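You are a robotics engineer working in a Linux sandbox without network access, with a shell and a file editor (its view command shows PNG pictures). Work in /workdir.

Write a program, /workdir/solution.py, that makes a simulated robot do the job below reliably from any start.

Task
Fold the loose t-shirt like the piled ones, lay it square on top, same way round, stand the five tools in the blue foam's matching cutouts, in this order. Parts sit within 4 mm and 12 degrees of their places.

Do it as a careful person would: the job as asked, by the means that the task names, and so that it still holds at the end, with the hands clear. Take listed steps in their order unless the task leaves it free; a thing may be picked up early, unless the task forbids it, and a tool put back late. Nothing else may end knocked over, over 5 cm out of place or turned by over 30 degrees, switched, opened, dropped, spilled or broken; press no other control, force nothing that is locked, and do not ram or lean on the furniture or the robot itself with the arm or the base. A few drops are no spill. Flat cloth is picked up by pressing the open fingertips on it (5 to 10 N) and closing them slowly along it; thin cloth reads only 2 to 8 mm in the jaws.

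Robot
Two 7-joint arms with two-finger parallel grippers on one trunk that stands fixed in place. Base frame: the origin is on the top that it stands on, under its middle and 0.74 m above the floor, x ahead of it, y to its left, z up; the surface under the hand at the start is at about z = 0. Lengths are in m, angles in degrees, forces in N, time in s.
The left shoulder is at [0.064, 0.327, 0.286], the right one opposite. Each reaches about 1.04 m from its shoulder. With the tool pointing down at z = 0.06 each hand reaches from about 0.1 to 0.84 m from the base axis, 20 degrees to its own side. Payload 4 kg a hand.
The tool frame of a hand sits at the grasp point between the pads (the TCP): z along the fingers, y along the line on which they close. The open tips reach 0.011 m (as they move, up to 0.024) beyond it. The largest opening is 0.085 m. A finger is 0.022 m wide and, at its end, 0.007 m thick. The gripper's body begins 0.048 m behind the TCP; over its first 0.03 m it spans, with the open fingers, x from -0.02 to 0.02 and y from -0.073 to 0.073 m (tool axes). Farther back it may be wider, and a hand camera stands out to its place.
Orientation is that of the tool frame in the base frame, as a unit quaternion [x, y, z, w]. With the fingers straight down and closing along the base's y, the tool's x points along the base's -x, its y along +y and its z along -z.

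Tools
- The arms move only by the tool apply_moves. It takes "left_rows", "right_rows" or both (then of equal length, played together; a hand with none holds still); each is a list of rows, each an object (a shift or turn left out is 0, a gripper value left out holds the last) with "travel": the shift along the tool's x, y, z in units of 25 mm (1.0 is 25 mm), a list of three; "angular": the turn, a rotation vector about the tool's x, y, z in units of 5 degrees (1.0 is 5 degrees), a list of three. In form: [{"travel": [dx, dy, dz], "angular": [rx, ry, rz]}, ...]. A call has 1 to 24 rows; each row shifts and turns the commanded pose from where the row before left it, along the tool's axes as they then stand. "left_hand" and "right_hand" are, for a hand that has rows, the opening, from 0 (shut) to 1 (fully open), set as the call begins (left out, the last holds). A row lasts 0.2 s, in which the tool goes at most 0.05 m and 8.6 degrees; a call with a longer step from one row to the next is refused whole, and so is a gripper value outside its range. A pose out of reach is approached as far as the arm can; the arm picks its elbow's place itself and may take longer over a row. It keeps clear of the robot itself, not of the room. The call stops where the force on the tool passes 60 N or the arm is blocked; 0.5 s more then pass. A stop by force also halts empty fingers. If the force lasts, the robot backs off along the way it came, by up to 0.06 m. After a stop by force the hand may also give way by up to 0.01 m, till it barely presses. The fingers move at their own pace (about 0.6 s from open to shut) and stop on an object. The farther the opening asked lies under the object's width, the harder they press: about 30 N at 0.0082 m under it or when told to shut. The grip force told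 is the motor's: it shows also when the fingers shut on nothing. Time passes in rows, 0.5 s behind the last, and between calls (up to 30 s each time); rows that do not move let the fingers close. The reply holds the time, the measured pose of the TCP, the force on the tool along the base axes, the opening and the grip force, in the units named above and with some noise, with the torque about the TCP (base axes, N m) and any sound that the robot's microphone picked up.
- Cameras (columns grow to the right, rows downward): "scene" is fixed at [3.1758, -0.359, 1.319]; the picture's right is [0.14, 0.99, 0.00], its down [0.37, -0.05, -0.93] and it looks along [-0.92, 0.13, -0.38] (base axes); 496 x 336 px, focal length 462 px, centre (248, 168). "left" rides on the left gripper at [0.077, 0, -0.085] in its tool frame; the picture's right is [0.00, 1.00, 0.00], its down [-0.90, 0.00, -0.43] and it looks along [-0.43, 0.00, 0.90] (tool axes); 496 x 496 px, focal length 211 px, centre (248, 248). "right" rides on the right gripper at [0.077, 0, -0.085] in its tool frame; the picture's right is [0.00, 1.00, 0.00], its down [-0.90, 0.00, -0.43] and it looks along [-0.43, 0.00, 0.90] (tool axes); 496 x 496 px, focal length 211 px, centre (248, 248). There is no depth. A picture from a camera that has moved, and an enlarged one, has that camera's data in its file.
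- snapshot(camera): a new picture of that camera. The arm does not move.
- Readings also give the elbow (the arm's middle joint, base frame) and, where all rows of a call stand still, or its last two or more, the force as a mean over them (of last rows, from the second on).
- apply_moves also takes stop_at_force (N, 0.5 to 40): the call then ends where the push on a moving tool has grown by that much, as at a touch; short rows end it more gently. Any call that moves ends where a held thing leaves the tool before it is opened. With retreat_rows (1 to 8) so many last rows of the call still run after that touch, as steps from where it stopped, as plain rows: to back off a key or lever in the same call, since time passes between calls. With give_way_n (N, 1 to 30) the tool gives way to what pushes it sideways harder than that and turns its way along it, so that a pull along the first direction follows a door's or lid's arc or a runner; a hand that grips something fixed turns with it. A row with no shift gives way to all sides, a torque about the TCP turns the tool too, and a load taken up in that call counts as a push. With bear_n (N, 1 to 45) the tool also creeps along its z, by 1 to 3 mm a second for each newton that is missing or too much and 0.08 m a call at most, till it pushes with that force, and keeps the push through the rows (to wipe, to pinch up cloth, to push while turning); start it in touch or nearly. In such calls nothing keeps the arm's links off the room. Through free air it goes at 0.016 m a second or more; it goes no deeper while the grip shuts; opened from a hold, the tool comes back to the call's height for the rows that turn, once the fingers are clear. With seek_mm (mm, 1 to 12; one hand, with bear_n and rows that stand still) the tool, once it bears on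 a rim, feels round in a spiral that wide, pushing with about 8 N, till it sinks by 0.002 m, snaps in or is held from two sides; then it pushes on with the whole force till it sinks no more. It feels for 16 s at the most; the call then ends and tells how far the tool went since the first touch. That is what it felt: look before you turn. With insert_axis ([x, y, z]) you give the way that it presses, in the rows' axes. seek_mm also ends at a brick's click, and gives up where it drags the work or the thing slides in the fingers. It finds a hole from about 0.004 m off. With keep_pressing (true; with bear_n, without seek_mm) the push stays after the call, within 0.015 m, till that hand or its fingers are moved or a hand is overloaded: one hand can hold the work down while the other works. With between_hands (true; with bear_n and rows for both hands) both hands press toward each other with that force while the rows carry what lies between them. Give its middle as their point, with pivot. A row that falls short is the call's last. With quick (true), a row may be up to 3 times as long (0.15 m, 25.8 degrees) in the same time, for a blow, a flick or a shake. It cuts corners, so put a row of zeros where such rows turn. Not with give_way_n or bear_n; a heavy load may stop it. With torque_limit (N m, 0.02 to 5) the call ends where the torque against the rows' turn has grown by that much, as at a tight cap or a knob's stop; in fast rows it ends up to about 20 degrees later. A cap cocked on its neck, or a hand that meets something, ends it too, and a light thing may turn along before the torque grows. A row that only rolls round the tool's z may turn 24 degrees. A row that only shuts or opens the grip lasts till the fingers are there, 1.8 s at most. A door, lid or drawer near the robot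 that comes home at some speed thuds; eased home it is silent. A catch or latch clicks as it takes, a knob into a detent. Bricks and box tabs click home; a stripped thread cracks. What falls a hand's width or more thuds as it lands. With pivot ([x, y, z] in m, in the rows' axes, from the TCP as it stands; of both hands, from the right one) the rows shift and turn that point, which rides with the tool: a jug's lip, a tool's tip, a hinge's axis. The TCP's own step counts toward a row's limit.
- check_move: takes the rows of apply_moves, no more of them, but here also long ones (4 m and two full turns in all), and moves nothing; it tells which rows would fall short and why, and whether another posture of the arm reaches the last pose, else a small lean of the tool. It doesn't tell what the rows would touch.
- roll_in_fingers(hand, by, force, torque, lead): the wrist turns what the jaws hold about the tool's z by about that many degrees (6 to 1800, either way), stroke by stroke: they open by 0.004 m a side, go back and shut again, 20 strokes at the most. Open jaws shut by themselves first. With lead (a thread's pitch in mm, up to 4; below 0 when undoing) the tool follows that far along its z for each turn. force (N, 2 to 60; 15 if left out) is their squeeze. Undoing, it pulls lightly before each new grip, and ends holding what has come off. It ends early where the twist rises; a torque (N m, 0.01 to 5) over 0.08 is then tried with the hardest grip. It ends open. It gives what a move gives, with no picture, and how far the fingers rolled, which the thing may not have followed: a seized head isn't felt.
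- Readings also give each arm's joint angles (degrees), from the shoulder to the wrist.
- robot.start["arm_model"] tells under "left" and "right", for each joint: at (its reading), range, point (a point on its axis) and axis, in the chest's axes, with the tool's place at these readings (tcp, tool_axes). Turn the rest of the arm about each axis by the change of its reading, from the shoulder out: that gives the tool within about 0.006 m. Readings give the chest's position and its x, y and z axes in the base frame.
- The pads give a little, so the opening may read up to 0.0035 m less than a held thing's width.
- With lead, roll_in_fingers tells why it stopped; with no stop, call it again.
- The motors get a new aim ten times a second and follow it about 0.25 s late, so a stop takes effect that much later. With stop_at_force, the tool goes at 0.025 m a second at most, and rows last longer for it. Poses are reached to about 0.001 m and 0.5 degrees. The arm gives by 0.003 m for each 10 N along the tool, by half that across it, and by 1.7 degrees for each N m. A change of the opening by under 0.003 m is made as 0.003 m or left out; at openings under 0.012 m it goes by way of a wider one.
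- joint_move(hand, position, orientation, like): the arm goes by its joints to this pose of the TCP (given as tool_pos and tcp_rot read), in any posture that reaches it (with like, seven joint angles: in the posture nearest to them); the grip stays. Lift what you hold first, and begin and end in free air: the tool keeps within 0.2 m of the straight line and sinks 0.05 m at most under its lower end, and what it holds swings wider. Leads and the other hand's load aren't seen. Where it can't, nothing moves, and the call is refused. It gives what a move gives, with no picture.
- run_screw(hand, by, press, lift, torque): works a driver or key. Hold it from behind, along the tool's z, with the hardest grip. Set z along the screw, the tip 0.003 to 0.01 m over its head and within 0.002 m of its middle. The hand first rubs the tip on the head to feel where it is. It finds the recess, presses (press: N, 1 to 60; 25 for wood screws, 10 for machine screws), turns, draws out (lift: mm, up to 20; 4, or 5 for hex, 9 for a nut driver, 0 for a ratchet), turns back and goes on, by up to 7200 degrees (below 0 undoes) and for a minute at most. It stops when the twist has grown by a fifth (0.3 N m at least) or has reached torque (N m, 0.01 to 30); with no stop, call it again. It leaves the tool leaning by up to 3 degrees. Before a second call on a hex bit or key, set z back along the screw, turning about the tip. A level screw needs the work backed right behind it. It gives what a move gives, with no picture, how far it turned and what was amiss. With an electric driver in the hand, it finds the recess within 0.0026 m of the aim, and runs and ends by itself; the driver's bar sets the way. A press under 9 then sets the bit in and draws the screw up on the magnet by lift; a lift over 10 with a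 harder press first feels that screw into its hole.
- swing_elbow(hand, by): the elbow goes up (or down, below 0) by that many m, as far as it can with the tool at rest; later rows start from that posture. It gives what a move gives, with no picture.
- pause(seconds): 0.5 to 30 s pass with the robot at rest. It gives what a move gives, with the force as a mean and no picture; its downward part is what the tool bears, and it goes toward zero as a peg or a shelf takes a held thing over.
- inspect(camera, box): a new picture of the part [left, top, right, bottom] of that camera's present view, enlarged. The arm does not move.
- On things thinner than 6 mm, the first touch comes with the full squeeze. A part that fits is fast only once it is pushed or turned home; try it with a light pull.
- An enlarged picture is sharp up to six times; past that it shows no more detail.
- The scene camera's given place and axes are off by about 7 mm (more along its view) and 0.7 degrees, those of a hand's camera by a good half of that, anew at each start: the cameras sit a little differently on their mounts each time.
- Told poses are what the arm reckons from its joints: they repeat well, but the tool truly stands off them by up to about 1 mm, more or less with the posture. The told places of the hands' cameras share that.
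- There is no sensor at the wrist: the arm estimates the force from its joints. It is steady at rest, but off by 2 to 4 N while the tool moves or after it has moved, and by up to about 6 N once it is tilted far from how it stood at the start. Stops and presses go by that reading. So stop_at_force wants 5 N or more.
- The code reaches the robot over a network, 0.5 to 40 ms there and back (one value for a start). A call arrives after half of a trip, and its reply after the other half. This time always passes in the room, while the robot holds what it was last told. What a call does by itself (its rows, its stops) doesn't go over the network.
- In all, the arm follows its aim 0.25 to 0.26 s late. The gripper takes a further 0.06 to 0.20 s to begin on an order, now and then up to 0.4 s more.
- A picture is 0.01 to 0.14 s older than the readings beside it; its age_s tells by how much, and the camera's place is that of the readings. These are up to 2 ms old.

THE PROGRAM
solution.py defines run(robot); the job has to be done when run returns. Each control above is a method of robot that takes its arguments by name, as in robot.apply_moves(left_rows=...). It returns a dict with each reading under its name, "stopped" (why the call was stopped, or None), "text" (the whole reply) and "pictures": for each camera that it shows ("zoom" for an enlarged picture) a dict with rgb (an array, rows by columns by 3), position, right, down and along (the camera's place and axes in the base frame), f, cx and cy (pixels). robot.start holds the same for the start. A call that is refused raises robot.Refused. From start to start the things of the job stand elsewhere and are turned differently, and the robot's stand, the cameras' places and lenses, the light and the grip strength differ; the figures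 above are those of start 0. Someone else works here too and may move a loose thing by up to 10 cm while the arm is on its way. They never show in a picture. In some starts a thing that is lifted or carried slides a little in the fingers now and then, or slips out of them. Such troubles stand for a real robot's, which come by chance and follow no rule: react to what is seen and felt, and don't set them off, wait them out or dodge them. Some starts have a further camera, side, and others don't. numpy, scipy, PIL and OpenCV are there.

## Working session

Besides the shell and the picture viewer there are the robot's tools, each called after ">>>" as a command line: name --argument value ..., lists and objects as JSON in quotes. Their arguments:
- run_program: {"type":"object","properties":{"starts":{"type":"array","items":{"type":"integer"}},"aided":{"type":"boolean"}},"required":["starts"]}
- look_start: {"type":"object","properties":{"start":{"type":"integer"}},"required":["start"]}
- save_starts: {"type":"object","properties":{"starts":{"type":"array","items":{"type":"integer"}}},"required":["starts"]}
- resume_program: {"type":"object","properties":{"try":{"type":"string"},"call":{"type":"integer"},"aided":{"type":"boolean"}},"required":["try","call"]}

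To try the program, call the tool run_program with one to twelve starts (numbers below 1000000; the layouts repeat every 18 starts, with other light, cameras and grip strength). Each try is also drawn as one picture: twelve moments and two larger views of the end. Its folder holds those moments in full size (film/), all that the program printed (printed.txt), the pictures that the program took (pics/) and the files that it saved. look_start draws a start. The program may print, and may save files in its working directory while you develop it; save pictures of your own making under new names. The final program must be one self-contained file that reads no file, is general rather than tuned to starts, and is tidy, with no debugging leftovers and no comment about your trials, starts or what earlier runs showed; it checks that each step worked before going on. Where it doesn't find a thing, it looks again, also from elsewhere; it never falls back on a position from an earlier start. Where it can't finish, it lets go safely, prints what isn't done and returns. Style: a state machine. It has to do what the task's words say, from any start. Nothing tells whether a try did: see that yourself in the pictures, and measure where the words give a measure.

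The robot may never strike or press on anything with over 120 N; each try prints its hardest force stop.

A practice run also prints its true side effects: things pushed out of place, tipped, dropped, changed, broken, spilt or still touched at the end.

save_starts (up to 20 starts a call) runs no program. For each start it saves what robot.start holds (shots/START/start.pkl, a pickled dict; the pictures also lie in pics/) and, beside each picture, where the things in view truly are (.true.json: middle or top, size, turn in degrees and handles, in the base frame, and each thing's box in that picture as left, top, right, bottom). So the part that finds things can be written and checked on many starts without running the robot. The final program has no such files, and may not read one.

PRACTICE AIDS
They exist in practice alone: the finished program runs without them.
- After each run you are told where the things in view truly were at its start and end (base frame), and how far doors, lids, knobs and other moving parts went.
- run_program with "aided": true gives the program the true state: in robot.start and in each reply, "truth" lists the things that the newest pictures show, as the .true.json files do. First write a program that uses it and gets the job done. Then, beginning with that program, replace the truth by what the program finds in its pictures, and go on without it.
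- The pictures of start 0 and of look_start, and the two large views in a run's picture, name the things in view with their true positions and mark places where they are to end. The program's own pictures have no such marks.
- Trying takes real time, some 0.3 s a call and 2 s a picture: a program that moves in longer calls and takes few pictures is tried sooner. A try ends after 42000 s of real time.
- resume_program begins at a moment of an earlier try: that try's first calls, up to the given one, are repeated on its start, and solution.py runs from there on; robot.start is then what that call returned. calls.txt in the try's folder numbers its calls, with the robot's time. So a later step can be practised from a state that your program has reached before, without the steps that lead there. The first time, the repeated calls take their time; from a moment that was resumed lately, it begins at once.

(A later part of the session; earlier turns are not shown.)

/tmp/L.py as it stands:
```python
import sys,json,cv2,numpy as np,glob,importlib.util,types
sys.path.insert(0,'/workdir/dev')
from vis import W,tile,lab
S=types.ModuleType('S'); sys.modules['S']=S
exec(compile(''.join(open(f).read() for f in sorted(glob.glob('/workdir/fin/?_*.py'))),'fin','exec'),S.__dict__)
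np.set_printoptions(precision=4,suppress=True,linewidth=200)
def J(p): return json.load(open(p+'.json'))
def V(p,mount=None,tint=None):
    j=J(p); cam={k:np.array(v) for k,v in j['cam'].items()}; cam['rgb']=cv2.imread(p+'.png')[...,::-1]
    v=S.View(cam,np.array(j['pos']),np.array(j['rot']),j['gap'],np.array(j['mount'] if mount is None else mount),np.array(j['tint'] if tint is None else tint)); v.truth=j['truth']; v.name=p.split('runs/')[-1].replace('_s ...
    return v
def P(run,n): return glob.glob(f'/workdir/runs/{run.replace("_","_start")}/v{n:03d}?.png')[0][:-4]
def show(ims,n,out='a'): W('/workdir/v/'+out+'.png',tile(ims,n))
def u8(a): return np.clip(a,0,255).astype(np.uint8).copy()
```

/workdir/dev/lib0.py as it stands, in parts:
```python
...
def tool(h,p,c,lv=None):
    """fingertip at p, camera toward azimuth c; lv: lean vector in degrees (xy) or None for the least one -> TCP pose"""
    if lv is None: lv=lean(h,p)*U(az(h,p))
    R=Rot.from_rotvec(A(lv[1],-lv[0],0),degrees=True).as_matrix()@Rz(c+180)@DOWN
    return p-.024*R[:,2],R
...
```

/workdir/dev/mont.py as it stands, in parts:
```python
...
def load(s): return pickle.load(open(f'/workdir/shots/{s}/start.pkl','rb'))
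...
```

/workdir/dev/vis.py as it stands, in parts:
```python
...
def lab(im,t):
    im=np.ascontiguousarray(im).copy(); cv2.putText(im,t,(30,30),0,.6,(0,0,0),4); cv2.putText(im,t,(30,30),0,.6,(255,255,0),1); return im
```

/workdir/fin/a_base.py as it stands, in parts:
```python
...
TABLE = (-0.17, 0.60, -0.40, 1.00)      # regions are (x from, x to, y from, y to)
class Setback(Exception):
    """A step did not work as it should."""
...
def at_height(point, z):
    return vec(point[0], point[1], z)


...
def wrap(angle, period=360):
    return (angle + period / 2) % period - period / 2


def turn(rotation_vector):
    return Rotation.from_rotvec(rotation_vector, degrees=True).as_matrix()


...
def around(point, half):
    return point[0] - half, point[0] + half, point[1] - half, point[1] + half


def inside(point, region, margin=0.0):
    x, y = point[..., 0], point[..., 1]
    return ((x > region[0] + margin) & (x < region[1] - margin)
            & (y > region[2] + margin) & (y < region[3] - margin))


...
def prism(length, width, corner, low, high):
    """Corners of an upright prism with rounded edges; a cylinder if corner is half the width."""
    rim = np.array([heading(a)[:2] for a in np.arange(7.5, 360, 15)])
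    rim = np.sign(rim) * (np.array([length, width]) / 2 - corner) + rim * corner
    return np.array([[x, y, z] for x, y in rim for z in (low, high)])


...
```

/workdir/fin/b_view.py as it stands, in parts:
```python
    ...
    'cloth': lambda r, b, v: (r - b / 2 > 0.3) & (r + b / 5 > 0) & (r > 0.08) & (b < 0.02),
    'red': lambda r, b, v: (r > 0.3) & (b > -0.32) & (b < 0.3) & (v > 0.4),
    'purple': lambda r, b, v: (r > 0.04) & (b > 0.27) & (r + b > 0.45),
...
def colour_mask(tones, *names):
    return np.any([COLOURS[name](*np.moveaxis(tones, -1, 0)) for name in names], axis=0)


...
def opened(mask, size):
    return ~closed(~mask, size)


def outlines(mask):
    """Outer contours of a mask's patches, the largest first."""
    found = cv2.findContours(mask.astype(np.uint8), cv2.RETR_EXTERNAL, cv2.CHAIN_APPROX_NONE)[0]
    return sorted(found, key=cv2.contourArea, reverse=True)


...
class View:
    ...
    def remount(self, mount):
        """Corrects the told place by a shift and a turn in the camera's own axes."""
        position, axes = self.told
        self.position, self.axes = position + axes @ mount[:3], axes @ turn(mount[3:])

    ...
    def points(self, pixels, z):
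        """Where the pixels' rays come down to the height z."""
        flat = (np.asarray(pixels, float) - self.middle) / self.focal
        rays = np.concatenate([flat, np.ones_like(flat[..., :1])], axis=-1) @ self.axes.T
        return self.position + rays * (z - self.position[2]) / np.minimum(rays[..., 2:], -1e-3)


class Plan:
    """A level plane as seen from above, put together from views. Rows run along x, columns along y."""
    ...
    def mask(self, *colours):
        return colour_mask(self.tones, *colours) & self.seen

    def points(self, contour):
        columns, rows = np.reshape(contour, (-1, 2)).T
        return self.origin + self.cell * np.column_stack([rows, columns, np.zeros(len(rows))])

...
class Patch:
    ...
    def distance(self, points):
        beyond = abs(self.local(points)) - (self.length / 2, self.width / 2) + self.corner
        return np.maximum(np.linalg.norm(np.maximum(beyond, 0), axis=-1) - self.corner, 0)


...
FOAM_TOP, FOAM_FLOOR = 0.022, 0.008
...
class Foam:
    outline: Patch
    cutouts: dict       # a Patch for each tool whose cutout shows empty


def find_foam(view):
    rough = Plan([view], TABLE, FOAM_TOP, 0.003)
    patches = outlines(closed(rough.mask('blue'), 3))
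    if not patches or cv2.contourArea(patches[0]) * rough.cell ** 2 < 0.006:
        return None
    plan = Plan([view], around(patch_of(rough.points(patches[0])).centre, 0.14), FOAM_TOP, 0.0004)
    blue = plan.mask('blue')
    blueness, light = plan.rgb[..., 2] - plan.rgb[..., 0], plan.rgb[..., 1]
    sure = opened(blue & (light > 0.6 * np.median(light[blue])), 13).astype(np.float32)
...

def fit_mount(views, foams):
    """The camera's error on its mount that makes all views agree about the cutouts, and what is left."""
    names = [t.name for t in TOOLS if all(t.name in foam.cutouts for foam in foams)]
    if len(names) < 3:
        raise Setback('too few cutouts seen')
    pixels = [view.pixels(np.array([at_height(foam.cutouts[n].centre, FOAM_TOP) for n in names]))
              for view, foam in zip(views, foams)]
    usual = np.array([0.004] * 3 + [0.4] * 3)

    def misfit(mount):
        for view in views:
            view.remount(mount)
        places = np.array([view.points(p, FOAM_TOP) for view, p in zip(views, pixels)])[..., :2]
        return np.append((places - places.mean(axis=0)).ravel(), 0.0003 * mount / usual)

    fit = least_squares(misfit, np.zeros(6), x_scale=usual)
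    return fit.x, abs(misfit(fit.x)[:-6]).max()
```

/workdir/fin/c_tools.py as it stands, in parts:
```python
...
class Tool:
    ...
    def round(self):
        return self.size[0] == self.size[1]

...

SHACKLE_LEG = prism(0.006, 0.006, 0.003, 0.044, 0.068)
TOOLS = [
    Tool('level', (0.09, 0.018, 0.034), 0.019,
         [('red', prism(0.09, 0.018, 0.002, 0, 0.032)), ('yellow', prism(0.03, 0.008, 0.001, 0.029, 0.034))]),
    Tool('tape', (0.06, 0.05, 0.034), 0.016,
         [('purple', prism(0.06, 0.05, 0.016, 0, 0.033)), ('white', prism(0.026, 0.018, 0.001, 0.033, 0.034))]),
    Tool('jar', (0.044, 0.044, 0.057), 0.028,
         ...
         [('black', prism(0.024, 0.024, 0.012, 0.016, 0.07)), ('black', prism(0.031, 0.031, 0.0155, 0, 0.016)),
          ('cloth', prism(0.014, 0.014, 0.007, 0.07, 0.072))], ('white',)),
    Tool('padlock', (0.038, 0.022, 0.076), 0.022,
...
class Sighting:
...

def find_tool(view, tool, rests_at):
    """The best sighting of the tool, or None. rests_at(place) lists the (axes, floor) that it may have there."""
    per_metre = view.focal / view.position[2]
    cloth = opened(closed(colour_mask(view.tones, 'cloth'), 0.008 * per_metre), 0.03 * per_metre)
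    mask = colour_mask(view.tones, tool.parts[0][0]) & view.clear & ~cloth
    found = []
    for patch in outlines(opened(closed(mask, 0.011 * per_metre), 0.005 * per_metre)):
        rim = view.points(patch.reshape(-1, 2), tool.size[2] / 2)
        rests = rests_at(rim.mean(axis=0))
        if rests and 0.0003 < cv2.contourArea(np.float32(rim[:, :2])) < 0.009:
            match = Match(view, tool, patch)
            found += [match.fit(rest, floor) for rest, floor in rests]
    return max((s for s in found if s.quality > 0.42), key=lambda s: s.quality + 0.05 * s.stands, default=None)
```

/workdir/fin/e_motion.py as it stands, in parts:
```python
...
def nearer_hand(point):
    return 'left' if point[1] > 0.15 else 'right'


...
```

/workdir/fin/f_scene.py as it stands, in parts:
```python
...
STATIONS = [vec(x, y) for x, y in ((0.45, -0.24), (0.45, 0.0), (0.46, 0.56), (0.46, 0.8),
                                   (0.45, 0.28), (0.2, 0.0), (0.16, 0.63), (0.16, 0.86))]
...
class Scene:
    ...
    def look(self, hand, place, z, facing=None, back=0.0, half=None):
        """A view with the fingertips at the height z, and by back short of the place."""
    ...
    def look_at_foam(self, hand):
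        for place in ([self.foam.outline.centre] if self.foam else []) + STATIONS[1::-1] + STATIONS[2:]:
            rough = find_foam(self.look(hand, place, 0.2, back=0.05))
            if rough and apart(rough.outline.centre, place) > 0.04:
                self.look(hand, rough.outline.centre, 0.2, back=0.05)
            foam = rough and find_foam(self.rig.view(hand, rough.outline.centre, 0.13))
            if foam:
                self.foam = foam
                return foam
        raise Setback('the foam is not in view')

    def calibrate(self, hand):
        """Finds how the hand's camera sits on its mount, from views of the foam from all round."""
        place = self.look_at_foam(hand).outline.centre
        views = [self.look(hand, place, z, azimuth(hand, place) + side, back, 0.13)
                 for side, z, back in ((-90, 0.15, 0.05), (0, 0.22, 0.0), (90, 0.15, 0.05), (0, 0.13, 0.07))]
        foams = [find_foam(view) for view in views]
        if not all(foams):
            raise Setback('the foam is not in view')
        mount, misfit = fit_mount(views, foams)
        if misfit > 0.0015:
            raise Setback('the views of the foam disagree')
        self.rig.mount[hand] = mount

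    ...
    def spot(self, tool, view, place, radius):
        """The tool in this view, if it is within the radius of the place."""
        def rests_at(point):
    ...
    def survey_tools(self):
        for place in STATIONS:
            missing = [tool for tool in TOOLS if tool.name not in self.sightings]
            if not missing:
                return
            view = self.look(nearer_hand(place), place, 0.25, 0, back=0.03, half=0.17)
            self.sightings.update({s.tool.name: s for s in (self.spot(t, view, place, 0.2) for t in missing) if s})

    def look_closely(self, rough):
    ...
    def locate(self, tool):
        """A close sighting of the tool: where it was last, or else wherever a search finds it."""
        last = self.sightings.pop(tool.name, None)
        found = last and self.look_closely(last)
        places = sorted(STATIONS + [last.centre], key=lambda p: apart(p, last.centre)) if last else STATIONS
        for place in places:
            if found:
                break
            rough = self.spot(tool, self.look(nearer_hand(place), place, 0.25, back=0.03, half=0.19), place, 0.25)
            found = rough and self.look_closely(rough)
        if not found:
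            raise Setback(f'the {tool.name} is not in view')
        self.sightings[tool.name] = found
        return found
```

```bash
cd /workdir; grep "^   foam\|STATE\|SETBACK" runs/014_start2/log.txt | sed 's/array//g' | cut -c1-250 | sed -n 12,34p; cd /tmp; cat > t.py <<'E'
from L import *
ims=[]
for r,n in (('014_2',267),('014_2',271),('014_2',290),('014_2',293),('014_2',305)):
    v=V(P(r,n)); ims.append(lab(u8(v.rgb),v.name)); print(n,[(t['name'],t['centre'],t['yaw']) for t in v.truth if 'shirt' not in t['name']])
show(ims,3)
E
python3 t.py
```

```text
STATE halve call 160
STATE fetch_pile call 160
STATE lay_on_pile call 160
STATE check_fold call 160
STATE return_pile call 160
STATE return_foam call 160
   foam [ 0.1157 -0.112   0.    ] -90.0 {'tape': ([ 0.0839, -0.0668]), 'level': ([ 0.1605, -0.0768]), 'jar': ([ 0.0816, -0.1671]), 'padlock': ([ 0.1605, -0.1722]), 'penlight': ([ 0.1237, -0.124 ])} ([0.115, -0.111, 0.011], 90.0)
SETBACK return_foam a hand fell short of its way
STATE return_foam call 169
   foam [ 0.115 -0.112  0.   ] -90.0 {'tape': ([ 0.0832, -0.0668]), 'level': ([ 0.1602, -0.077 ]), 'jar': ([ 0.0811, -0.1671]), 'padlock': ([ 0.1602, -0.1722]), 'penlight': ([ 0.1232, -0.124 ])} ([0.115, -0.111, 0.011], 90.0)
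SETBACK return_foam a hand fell short of its way
STATE return_foam call 179
   foam [ 0.1152 -0.1118  0.    ] -90.0 {'tape': ([ 0.0832, -0.0668]), 'level': ([ 0.1602, -0.0768]), 'jar': ([ 0.0812, -0.1671]), 'padlock': ([ 0.1602, -0.172 ]), 'penlight': ([ 0.1233, -0.1239])} ([0.115, -0.111, 0.011], 90.0)
SETBACK return_foam a hand fell short of its way
STATE stand_tools call 188
   foam [ 0.1154 -0.112   0.    ] -90.0 {'tape': ([ 0.0834, -0.0668]), 'level': ([ 0.1602, -0.077 ]), 'jar': ([ 0.0812, -0.1672]), 'padlock': ([ 0.1602, -0.1722]), 'penlight': ([ 0.1233, -0.124 ])} ([0.115, -0.111, 0.011], 90.0)
   foam [ 0.1152 -0.1122  0.    ] -90.0 {'tape': ([ 0.0832, -0.067 ]), 'jar': ([ 0.0811, -0.1674]), 'padlock': ([ 0.1602, -0.1724]), 'penlight': ([ 0.1233, -0.1243])} ([0.115, -0.111, 0.011], 90.0)
   foam [ 0.1152 -0.112   0.    ] -90.0 {'jar': ([ 0.0812, -0.1672]), 'padlock': ([ 0.1602, -0.1724]), 'penlight': ([ 0.1233, -0.1241])} ([0.115, -0.111, 0.011], 90.0)
SETBACK stand_tools a hand fell short of its way
STATE stand_tools call 258
   foam [ 0.1158 -0.1116  0.    ] 89.7 {'jar': ([ 0.082 , -0.1662]), 'padlock': ([ 0.1605, -0.1716]), 'penlight': ([ 0.124 , -0.1238])} ([0.115, -0.111, 0.011], 90.0)
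SETBACK stand_tools the penlight does not stand in its cutout
STATE stand_tools call 296
267 [('earplug jar', [0.366, -0.073, 0.029], -119.0), ('pocket tape', [0.083, -0.066, 0.025], -90.0), ('pocket level', [0.16, -0.077, 0.025], -90.0), ('lockout padlock', [0.555, 0.939, 0.038], -129.0), ('penlight', [0.554, 0.87, 0.036], -103.0), ('tool foam', [0.115, -0.111, 0.011], 90.0)]
271 [('earplug jar', [0.366, -0.073, 0.029], -119.0), ('pocket tape', [0.083, -0.066, 0.025], -90.0), ('pocket level', [0.16, -0.077, 0.025], -90.0), ('lockout padlock', [0.555, 0.939, 0.038], -129.0), ('penlight', [0.554, 0.87, 0.036], -103.0)]
290 [('earplug jar', [0.366, -0.073, 0.029], -119.0), ('pocket tape', [0.115, -0.073, 0.025], -84.0), ('pocket level', [0.195, -0.077, 0.025], -84.0), ('lockout padlock', [0.555, 0.939, 0.038], -129.0), ('penlight', [0.137, -0.123, 0.034], -97.0), ('tool foam', [0.152, -0.115, 0.011], 95.0)]
293 [('earplug jar', [0.366, -0.073, 0.029], -119.0), ('pocket tape', [0.115, -0.073, 0.025], -84.0), ('pocket level', [0.195, -0.077, 0.025], -84.0), ('lockout padlock', [0.555, 0.939, 0.038], -129.0), ('penlight', [0.137, -0.123, 0.034], -97.0), ('tool foam', [0.152, -0.115, 0.011], 95.0)]
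305 [('earplug jar', [0.366, -0.073, 0.029], -119.0), ('pocket tape', [0.115, -0.073, 0.025], -84.0), ('pocket level', [0.195, -0.077, 0.025], -84.0), ('lockout padlock', [0.555, 0.939, 0.038], -129.0), ('penlight', [0.137, -0.123, 0.034], -97.0), ('tool foam', [0.152, -0.115, 0.011], 95.0)]
```

View /workdir/v/a.png

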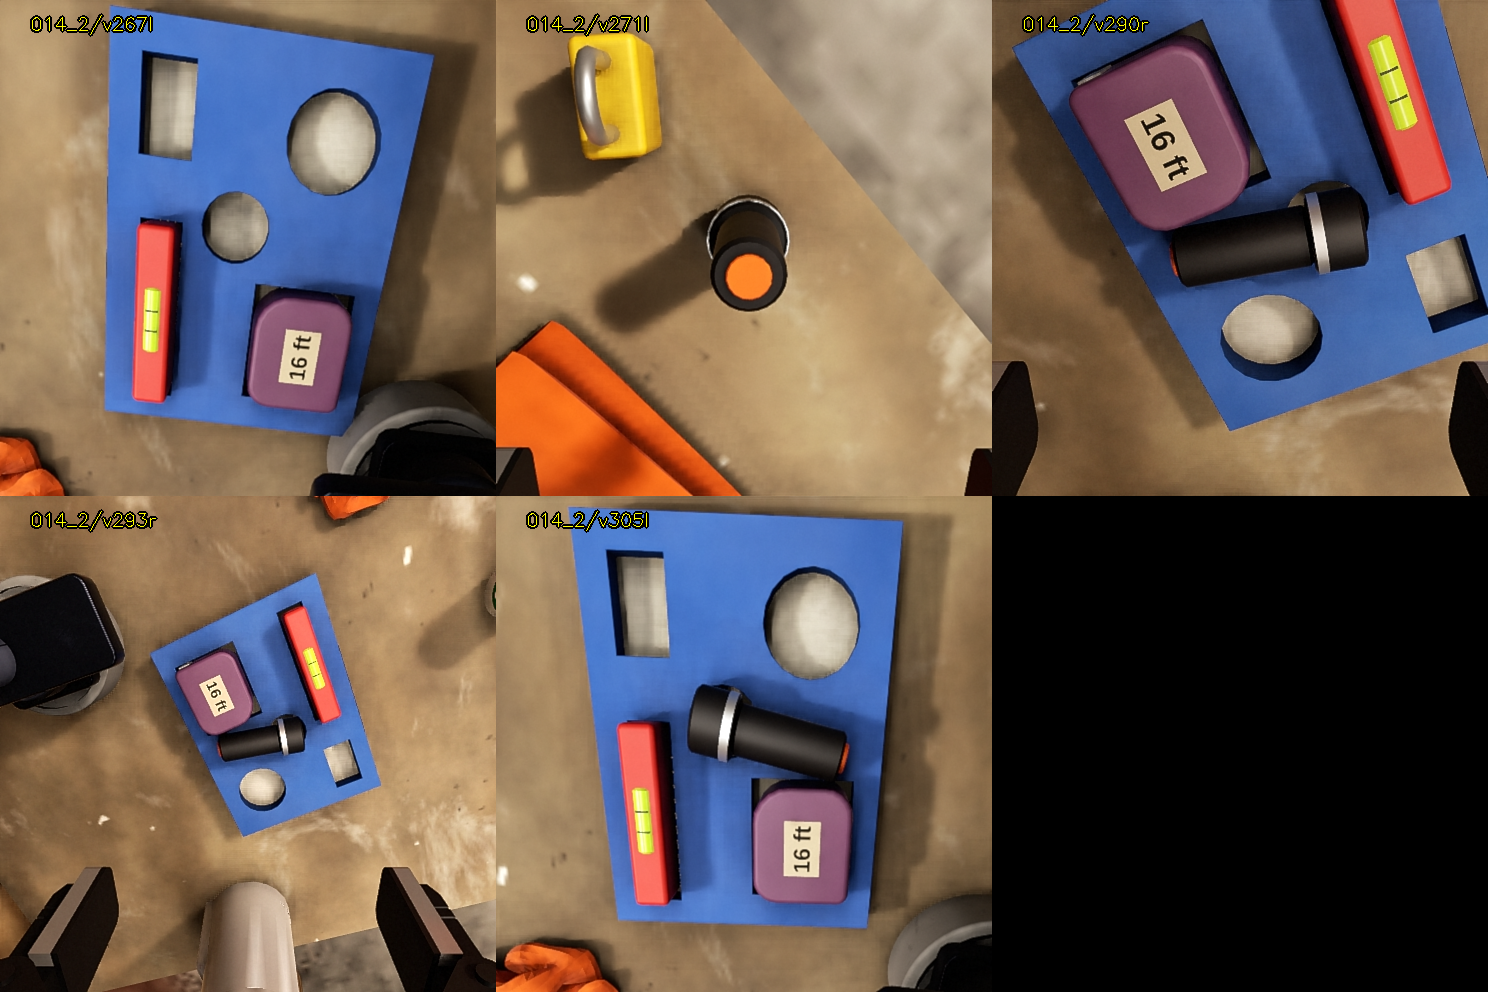

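```bash
cd /workdir; python3 - <<'E'
import re
def sub(f,a,b,c=1):
    p='/workdir/fin/'+f; s=open(p).read(); assert s.count(a)>=1,(f,a); open(p,'w').write(s.replace(a,b) if c==0 else s.replace(a,b,c))
open('/tmp/ed.py','w').write('''
def sub(f,a,b):
    p=f if f[0]=='/' else '/workdir/fin/'+f; s=open(p).read(); assert s.count(a)==1,(f,s.count(a),a); open(p,'w').write(s.replace(a,b))
def between(f,a,b,new):
    p=f if f[0]=='/' else '/workdir/fin/'+f; s=open(p).read(); assert s.count(a)==1,(f,s.count(a),a); i=s.index(a); j=s.index(b,i+1) if b else len(s); open(p,'w').write(s[:i]+new+s[j:])
''')
E
cd /tmp; python3 - <<'E'
from ed import *
sub('b_view.py',"""    'red': lambda""","""    'orange': lambda r, b, v: (b < -0.22) & (r > -0.1) & (v > 0.4),
    'red': lambda""")
between('b_view.py','def fit_mount(',None,'''def fit_mount(views, foams):
    """The camera's error on its mount that makes all views agree about the cutouts, and what is left."""
    if min(len(foam.cutouts) for foam in foams) < 3:
        raise Setback('too few cutouts seen')
    pixels = {tool.name: [(view, view.pixels(at_height(foam.cutouts[tool.name].centre, FOAM_TOP)))
                          for view, foam in zip(views, foams) if tool.name in foam.cutouts] for tool in TOOLS}
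    usual = np.array([0.004] * 3 + [0.4] * 3)

    def misfit(mount):
        for view in views:
            view.remount(mount)
        places = [np.array([view.points(pixel, FOAM_TOP) for view, pixel in seen]) for seen in pixels.values() if seen]
        return np.append(np.vstack([place - place.mean(axis=0) for place in places]), 0.0003 * mount / usual)

    fit = least_squares(misfit, np.zeros(6), x_scale=usual)
    return fit.x, abs(misfit(fit.x)[:-6]).max()


''')
sub('b_view.py','''    cutouts: dict       # a Patch for each tool whose cutout shows empty
''','''    cutouts: dict       # a Patch for each tool whose cutout shows empty

    def has_moved(self, view):
        """Whether a later view, in which a held tool may hide some of it, shows it elsewhere."""
        plan = Plan([view], around(self.outline.centre, 0.24), FOAM_TOP)
        rays = plan.grid - view.position
        on_table = view.position + rays * view.position[2] / -rays[..., 2:]
        way_down = [self.outline.distance(plan.grid + share * (on_table - plan.grid)) for share in (0, 0.5, 1)]
        astray = plan.mask('blue') & (np.min(way_down, axis=0) > 0.003) & inside(on_table, TABLE)
        return opened(astray, 3).sum() * plan.cell ** 2 > 0.0002
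''')
sub('c_tools.py','''def find_tool(view, tool, rests_at):
    """The best sighting of the tool, or None. rests_at(place) lists the (axes, floor) that it may have there."""
''','''def find_button(view, tool, rests_at):
    """The standing penlight, known by its orange button in a black ring; its shadow can look like the rest of it."""
    black = colour_mask(view.tones, 'black').astype(float)
    for contour in outlines(colour_mask(view.tones, 'orange')):
        pixels = contour.reshape(-1, 2)
        for _, floor in rests_at(view.points(pixels.mean(axis=0), tool.size[2]))[:1]:
            rim = view.points(pixels, floor + tool.size[2])
            middle = rim.mean(axis=0)
            spokes = np.linalg.norm(rim - middle, axis=1, keepdims=True)
            if len(rim) > 12 and (abs(spokes - BUTTON_RADIUS) < 0.002).all():
                ring = view.pixels(middle + (rim - middle) * 0.01 / spokes)
                quality = map_coordinates(black, ring.T[::-1], order=0).mean()
                if quality > 0.6:
                    return Sighting(tool, middle - Z * tool.size[2] / 2, np.eye(3), quality)
    return None


def find_tool(view, tool, rests_at):
    """The best sighting of the tool, or None. rests_at(place) lists the (axes, floor) that it may have there."""
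    standing = tool.name == 'penlight' and find_button(view, tool, rests_at)
    if standing:
        return standing
''')
sub('c_tools.py',"SHACKLE_LEG = prism(","BUTTON_RADIUS = 0.007\nSHACKLE_LEG = prism(")
sub('c_tools.py',"('cloth', prism(0.014, 0.014, 0.007, 0.07, 0.072))","('orange', prism(0.014, 0.014, 0.007, 0.07, 0.072))")
E
cat > t.py <<'E'
from L import *
import os
pen=S.TOOLS[3]; res=[]
for r in ('014_start0','014_start2','014_start3'):
    for f in sorted(glob.glob(f'/workdir/runs/{r}/v*.json')):
        j=json.load(open(f)); t=[t for t in j['truth'] if 'penl' in t['name']]
        if j['cam']['f']<260 or j['state']=='calibrate': continue
        v=V(f[:-5]); fl=0
        vis=False
        if t:
            c=np.array(t[0]['centre']); px=v.pixels(c+[0,0,.036]); vis=(px>15).all() and (px<481).all() and t[0].get('tilt',0)<10; fl=c[2]-.036 if vis else 0
        s=S.find_button(v,pen,lambda p:[(np.eye(3),fl)] if S.inside(p,S.TABLE,-.03) else [])
        if vis or s: print(v.name,int(v.focal),'vis',vis,s and (round(s.quality,2),t and ((s.centre-c)*1000).round(1)))
E
python3 t.py
```

```text
014_0/v059l 474 vis True (np.float64(0.78), array([-0.3, -2.8,  0. ]))
014_0/v128l 600 vis True (np.float64(1.0), array([-1.1, -1.4, -0. ]))
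014_0/v140l 618 vis True (np.float64(1.0), array([-0.1, -1.5, -0. ]))
014_0/v264l 618 vis True (np.float64(1.0), array([-0.2, -1.8, -0. ]))
014_0/v273l 614 vis True (np.float64(1.0), array([-0. , -1.5, -0. ]))
014_0/v289r 590 vis True (np.float64(0.79), array([-1.6, -0.8,  0. ]))
014_0/v299l 535 vis True (np.float64(1.0), array([-1.5, -0.1,  0. ]))
014_0/v327r 580 vis True (np.float64(0.96), array([-2.3, -0.7,  0. ]))
014_0/v335r 527 vis True (np.float64(0.96), array([-1.4, -1.2,  0. ]))
014_0/v355r 527 vis True (np.float64(0.92), array([-1.4, -1.1,  0. ]))
014_0/v376r 527 vis True (np.float64(0.93), array([-1.5, -1.1,  0. ]))
014_0/v396r 527 vis True (np.float64(0.95), array([-1.4, -1.1,  0. ]))
014_0/v417r 530 vis True (np.float64(0.93), array([-1.4, -1.2,  0. ]))
014_0/v438r 527 vis True (np.float64(0.93), array([-1.6, -1.4,  0. ]))
014_0/v459r 527 vis True (np.float64(0.89), array([-1.5, -1.2,  0. ]))
014_0/v479r 527 vis True (np.float64(0.86), array([-1.3, -1. ,  0. ]))
014_0/v500r 527 vis True (np.float64(0.95), array([-1.3, -1. ,  0. ]))
014_2/v059l 481 vis False (np.float64(0.66), array([ 1.8, -0.4,  0. ]))
014_2/v117l 610 vis True (np.float64(1.0), array([ 1.3, -1.2, -0. ]))
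014_2/v132l 618 vis True (np.float64(1.0), array([ 1.5,  0.1, -0. ]))
014_2/v143l 637 vis True (np.float64(1.0), array([ 1. ,  0.2, -0. ]))
014_2/v262l 633 vis True (np.float64(1.0), array([ 0.8,  0.3, -0. ]))
014_2/v271l 637 vis True (np.float64(1.0), array([ 0.7,  0.2, -0. ]))
014_3/v059l 464 vis True None
014_3/v171l 414 vis True None
014_3/v202l 414 vis True None
014_3/v233l 414 vis True None
014_3/v239l 574 vis True (np.float64(1.0), array([ 1.2,  1.3, -0. ]))
014_3/v250l 593 vis True (np.float64(1.0), array([ 0.8,  1.6, -0. ]))
014_3/v253l 386 vis True (np.float64(1.0), array([1.8, 2.1, 0. ]))
014_3/v256l 590 vis True (np.float64(1.0), array([ 1.1,  1.8, -0. ]))
014_3/v259l 414 vis True (np.float64(0.93), array([2.4, 2.4, 0. ]))
014_3/v296l 416 vis True (np.float64(1.0), array([2.1, 2.4, 0. ]))
014_3/v299l 593 vis True (np.float64(1.0), array([ 0.9,  1.7, -0. ]))
014_3/v330l 412 vis True (np.float64(1.0), array([2.3, 2.2, 0. ]))
014_3/v333l 596 vis True (np.float64(1.0), array([ 1. ,  1.8, -0. ]))
014_3/v364l 414 vis True (np.float64(0.96), array([2.3, 2.4, 0. ]))
014_3/v395l 414 vis True (np.float64(1.0), array([2.4, 2.1, 0. ]))
014_3/v398l 596 vis True (np.float64(1.0), array([ 0.9,  1.7, -0. ]))
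014_3/v493l 411 vis True (np.float64(0.83), array([2.3, 2.3, 0. ]))
014_3/v513l 610 vis True (np.float64(0.99), array([ 0.9,  1. , -0. ]))
014_3/v522l 610 vis True (np.float64(0.9), array([ 0.9,  1. , -0. ]))
```

```bash
cd /tmp; cat > t.py <<'E'
from L import *
ims=[]
for n in (59,171):
    v=V(P('014_3',n)); t=[t for t in v.truth if 'penl' in t['name']][0]; c=np.array(t['centre']); px=v.pixels(c+[0,0,.036]).astype(int)
    s=np.s_[max(px[1]-40,0):px[1]+60,max(px[0]-50,0):px[0]+50]
    T=v.tones[s]; rs=lambda a: cv2.resize(u8(a),(400,400),interpolation=cv2.INTER_NEAREST)
    ims+=[rs(v.rgb[s]),rs(np.dstack([S.colour_mask(T,'orange')*255,S.colour_mask(T,'black')*128,0*T[...,0]]))]
    print(v.tones[px[1],px[0]],v.rgb[px[1],px[0]],v.tones[px[1],px[0]+19],v.rgb[px[1],px[0]+19],v.tones[px[1]+60,px[0]+100])
show(ims,4)
E
python3 t.py
```

```text
[-0.0803 -0.208   1.3385] [254. 221. 127.] [-0.0119  0.2106  0.3709] [53. 39. 33.] [-0.0641  0.0408  1.2285]
[-0.0047 -0.201   1.3347] [255. 205. 119.] [0.0297 0.0808 0.4333] [48. 30. 17.] [-0.0401  0.0299  1.0868]
```

View /workdir/v/a.png

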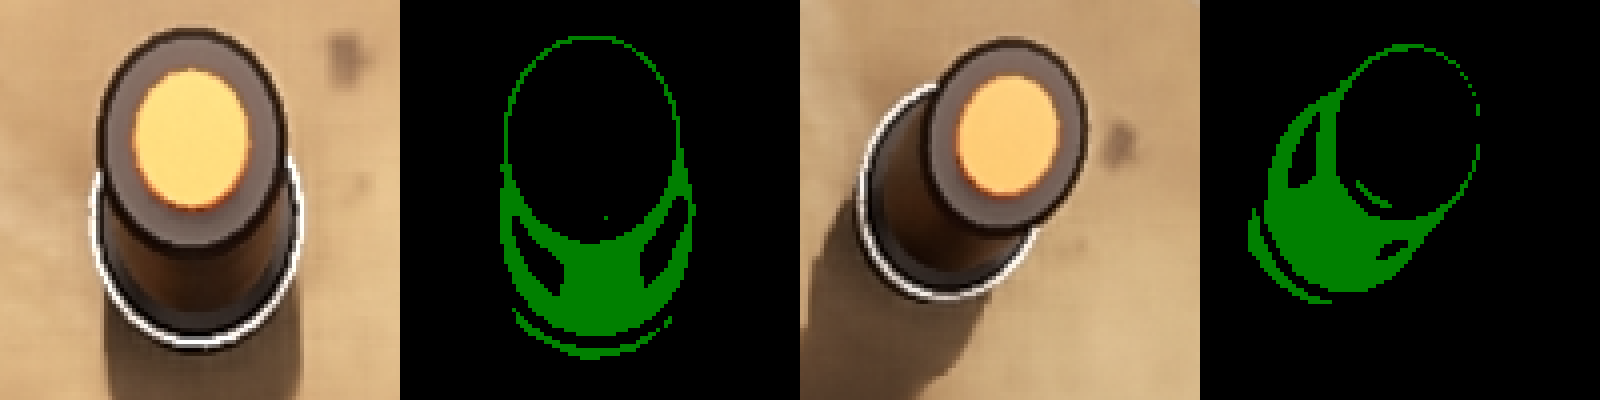

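```bash
cd /tmp; python3 - <<'E'
from ed import *
sub('b_view.py',"(b < -0.22) & (r > -0.1) & (v > 0.4)","(b < -0.13) & (r > -0.2) & (v > 0.4)")
sub('c_tools.py',"    black = colour_mask(view.tones, 'black').astype(float)","    black = colour_mask(view.tones, 'black', 'white').astype(float)     # glare turns it grey")

# ---- scene
sub('f_scene.py','''            if foam:
                self.foam = foam
                return foam
''','''            if foam:
                self.note_foam(foam)
                return foam
''')
sub('f_scene.py','''    def calibrate(self, hand):''','''    def note_foam(self, foam):
        """Notes where the foam is; the tools that stand in it have gone along with it."""
        old, self.foam = (self.foam or foam).outline, foam
        turned = turn(Z * wrap(foam.outline.yaw - old.yaw, 180))
        for sighting in self.sightings.values():
            if old.distance(sighting.centre) == 0:
                sighting.centre = foam.outline.centre + turned @ (sighting.centre - old.centre)
                sighting.axes = turned @ sighting.axes

    def calibrate(self, hand):''')
sub('f_scene.py',"side, back, 0.13)","side, back, 0.16)")
sub('f_scene.py',"last = self.sightings.pop(tool.name, None)","last = self.sightings.get(tool.name)")
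sub('f_scene.py','''        for place in STATIONS:
            missing = [tool for tool in TOOLS if tool.name not in self.sightings]
            if not missing:
                return
            view = self.look(nearer_hand(place), place, 0.25, 0, back=0.03, half=0.17)
            self.sightings.update({s.tool.name: s for s in (self.spot(t, view, place, 0.2) for t in missing) if s})
''','''        for facing in (0, 50):
            for place in STATIONS:
                missing = [tool for tool in TOOLS if tool.name not in self.sightings]
                if not missing:
                    return
                view = self.look(nearer_hand(place), place, 0.25, facing, back=0.03, half=0.17)
                self.sightings.update({s.tool.name: s for s in (self.spot(t, view, place, 0.2) for t in missing) if s})
''')
E
cat > t.py <<'E'
from L import *
pen=S.TOOLS[3]; res=[]
for r in ('014_start0','014_start2','014_start3'):
    for f in sorted(glob.glob(f'/workdir/runs/{r}/v*.json')):
        j=json.load(open(f)); t=[t for t in j['truth'] if 'penl' in t['name']]
        if j['cam']['f']<260 or j['state']=='calibrate': continue
        v=V(f[:-5]); fl=0
        vis=False
        if t:
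            c=np.array(t[0]['centre']); px=v.pixels(c+[0,0,.036]); vis=(px>15).all() and (px<481).all() and t[0].get('tilt',0)<10; fl=c[2]-.036 if vis else 0
        s=S.find_button(v,pen,lambda p:[(np.eye(3),fl)] if S.inside(p,S.TABLE,-.03) else [])
        if vis!=bool(s) or (s and (s.quality<.9 or abs(s.centre-c).max()>.0025)): print(v.name,int(v.focal),'vis',vis,s and (round(s.quality,2),t and ((s.centre-c)*1000).round(1)))
E
python3 t.py
```

```text
014_0/v059l 474 vis True (np.float64(0.76), array([-0.3, -2.8,  0. ]))
014_0/v289r 590 vis True (np.float64(0.79), array([-1.5, -0.8,  0. ]))
014_0/v355r 527 vis True (np.float64(0.84), array([-1.5, -1.2,  0. ]))
014_0/v479r 527 vis True (np.float64(0.89), array([-1.2, -0.9,  0. ]))
014_0/v500r 527 vis True (np.float64(0.89), array([-1.3, -1.1,  0. ]))
014_2/v059l 481 vis False (np.float64(0.67), array([ 1.7, -0.6,  0. ]))
014_3/v259l 414 vis True (np.float64(1.0), array([2.5, 2.4, 0. ]))
014_3/v364l 414 vis True (np.float64(1.0), array([2.5, 2.4, 0. ]))
014_3/v395l 414 vis True (np.float64(1.0), array([2.6, 2.1, 0. ]))
014_3/v493l 411 vis True (np.float64(1.0), array([2.5, 2.4, 0. ]))
014_3/v522l 610 vis True (np.float64(0.87), array([ 0.8,  0.9, -0. ]))
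```

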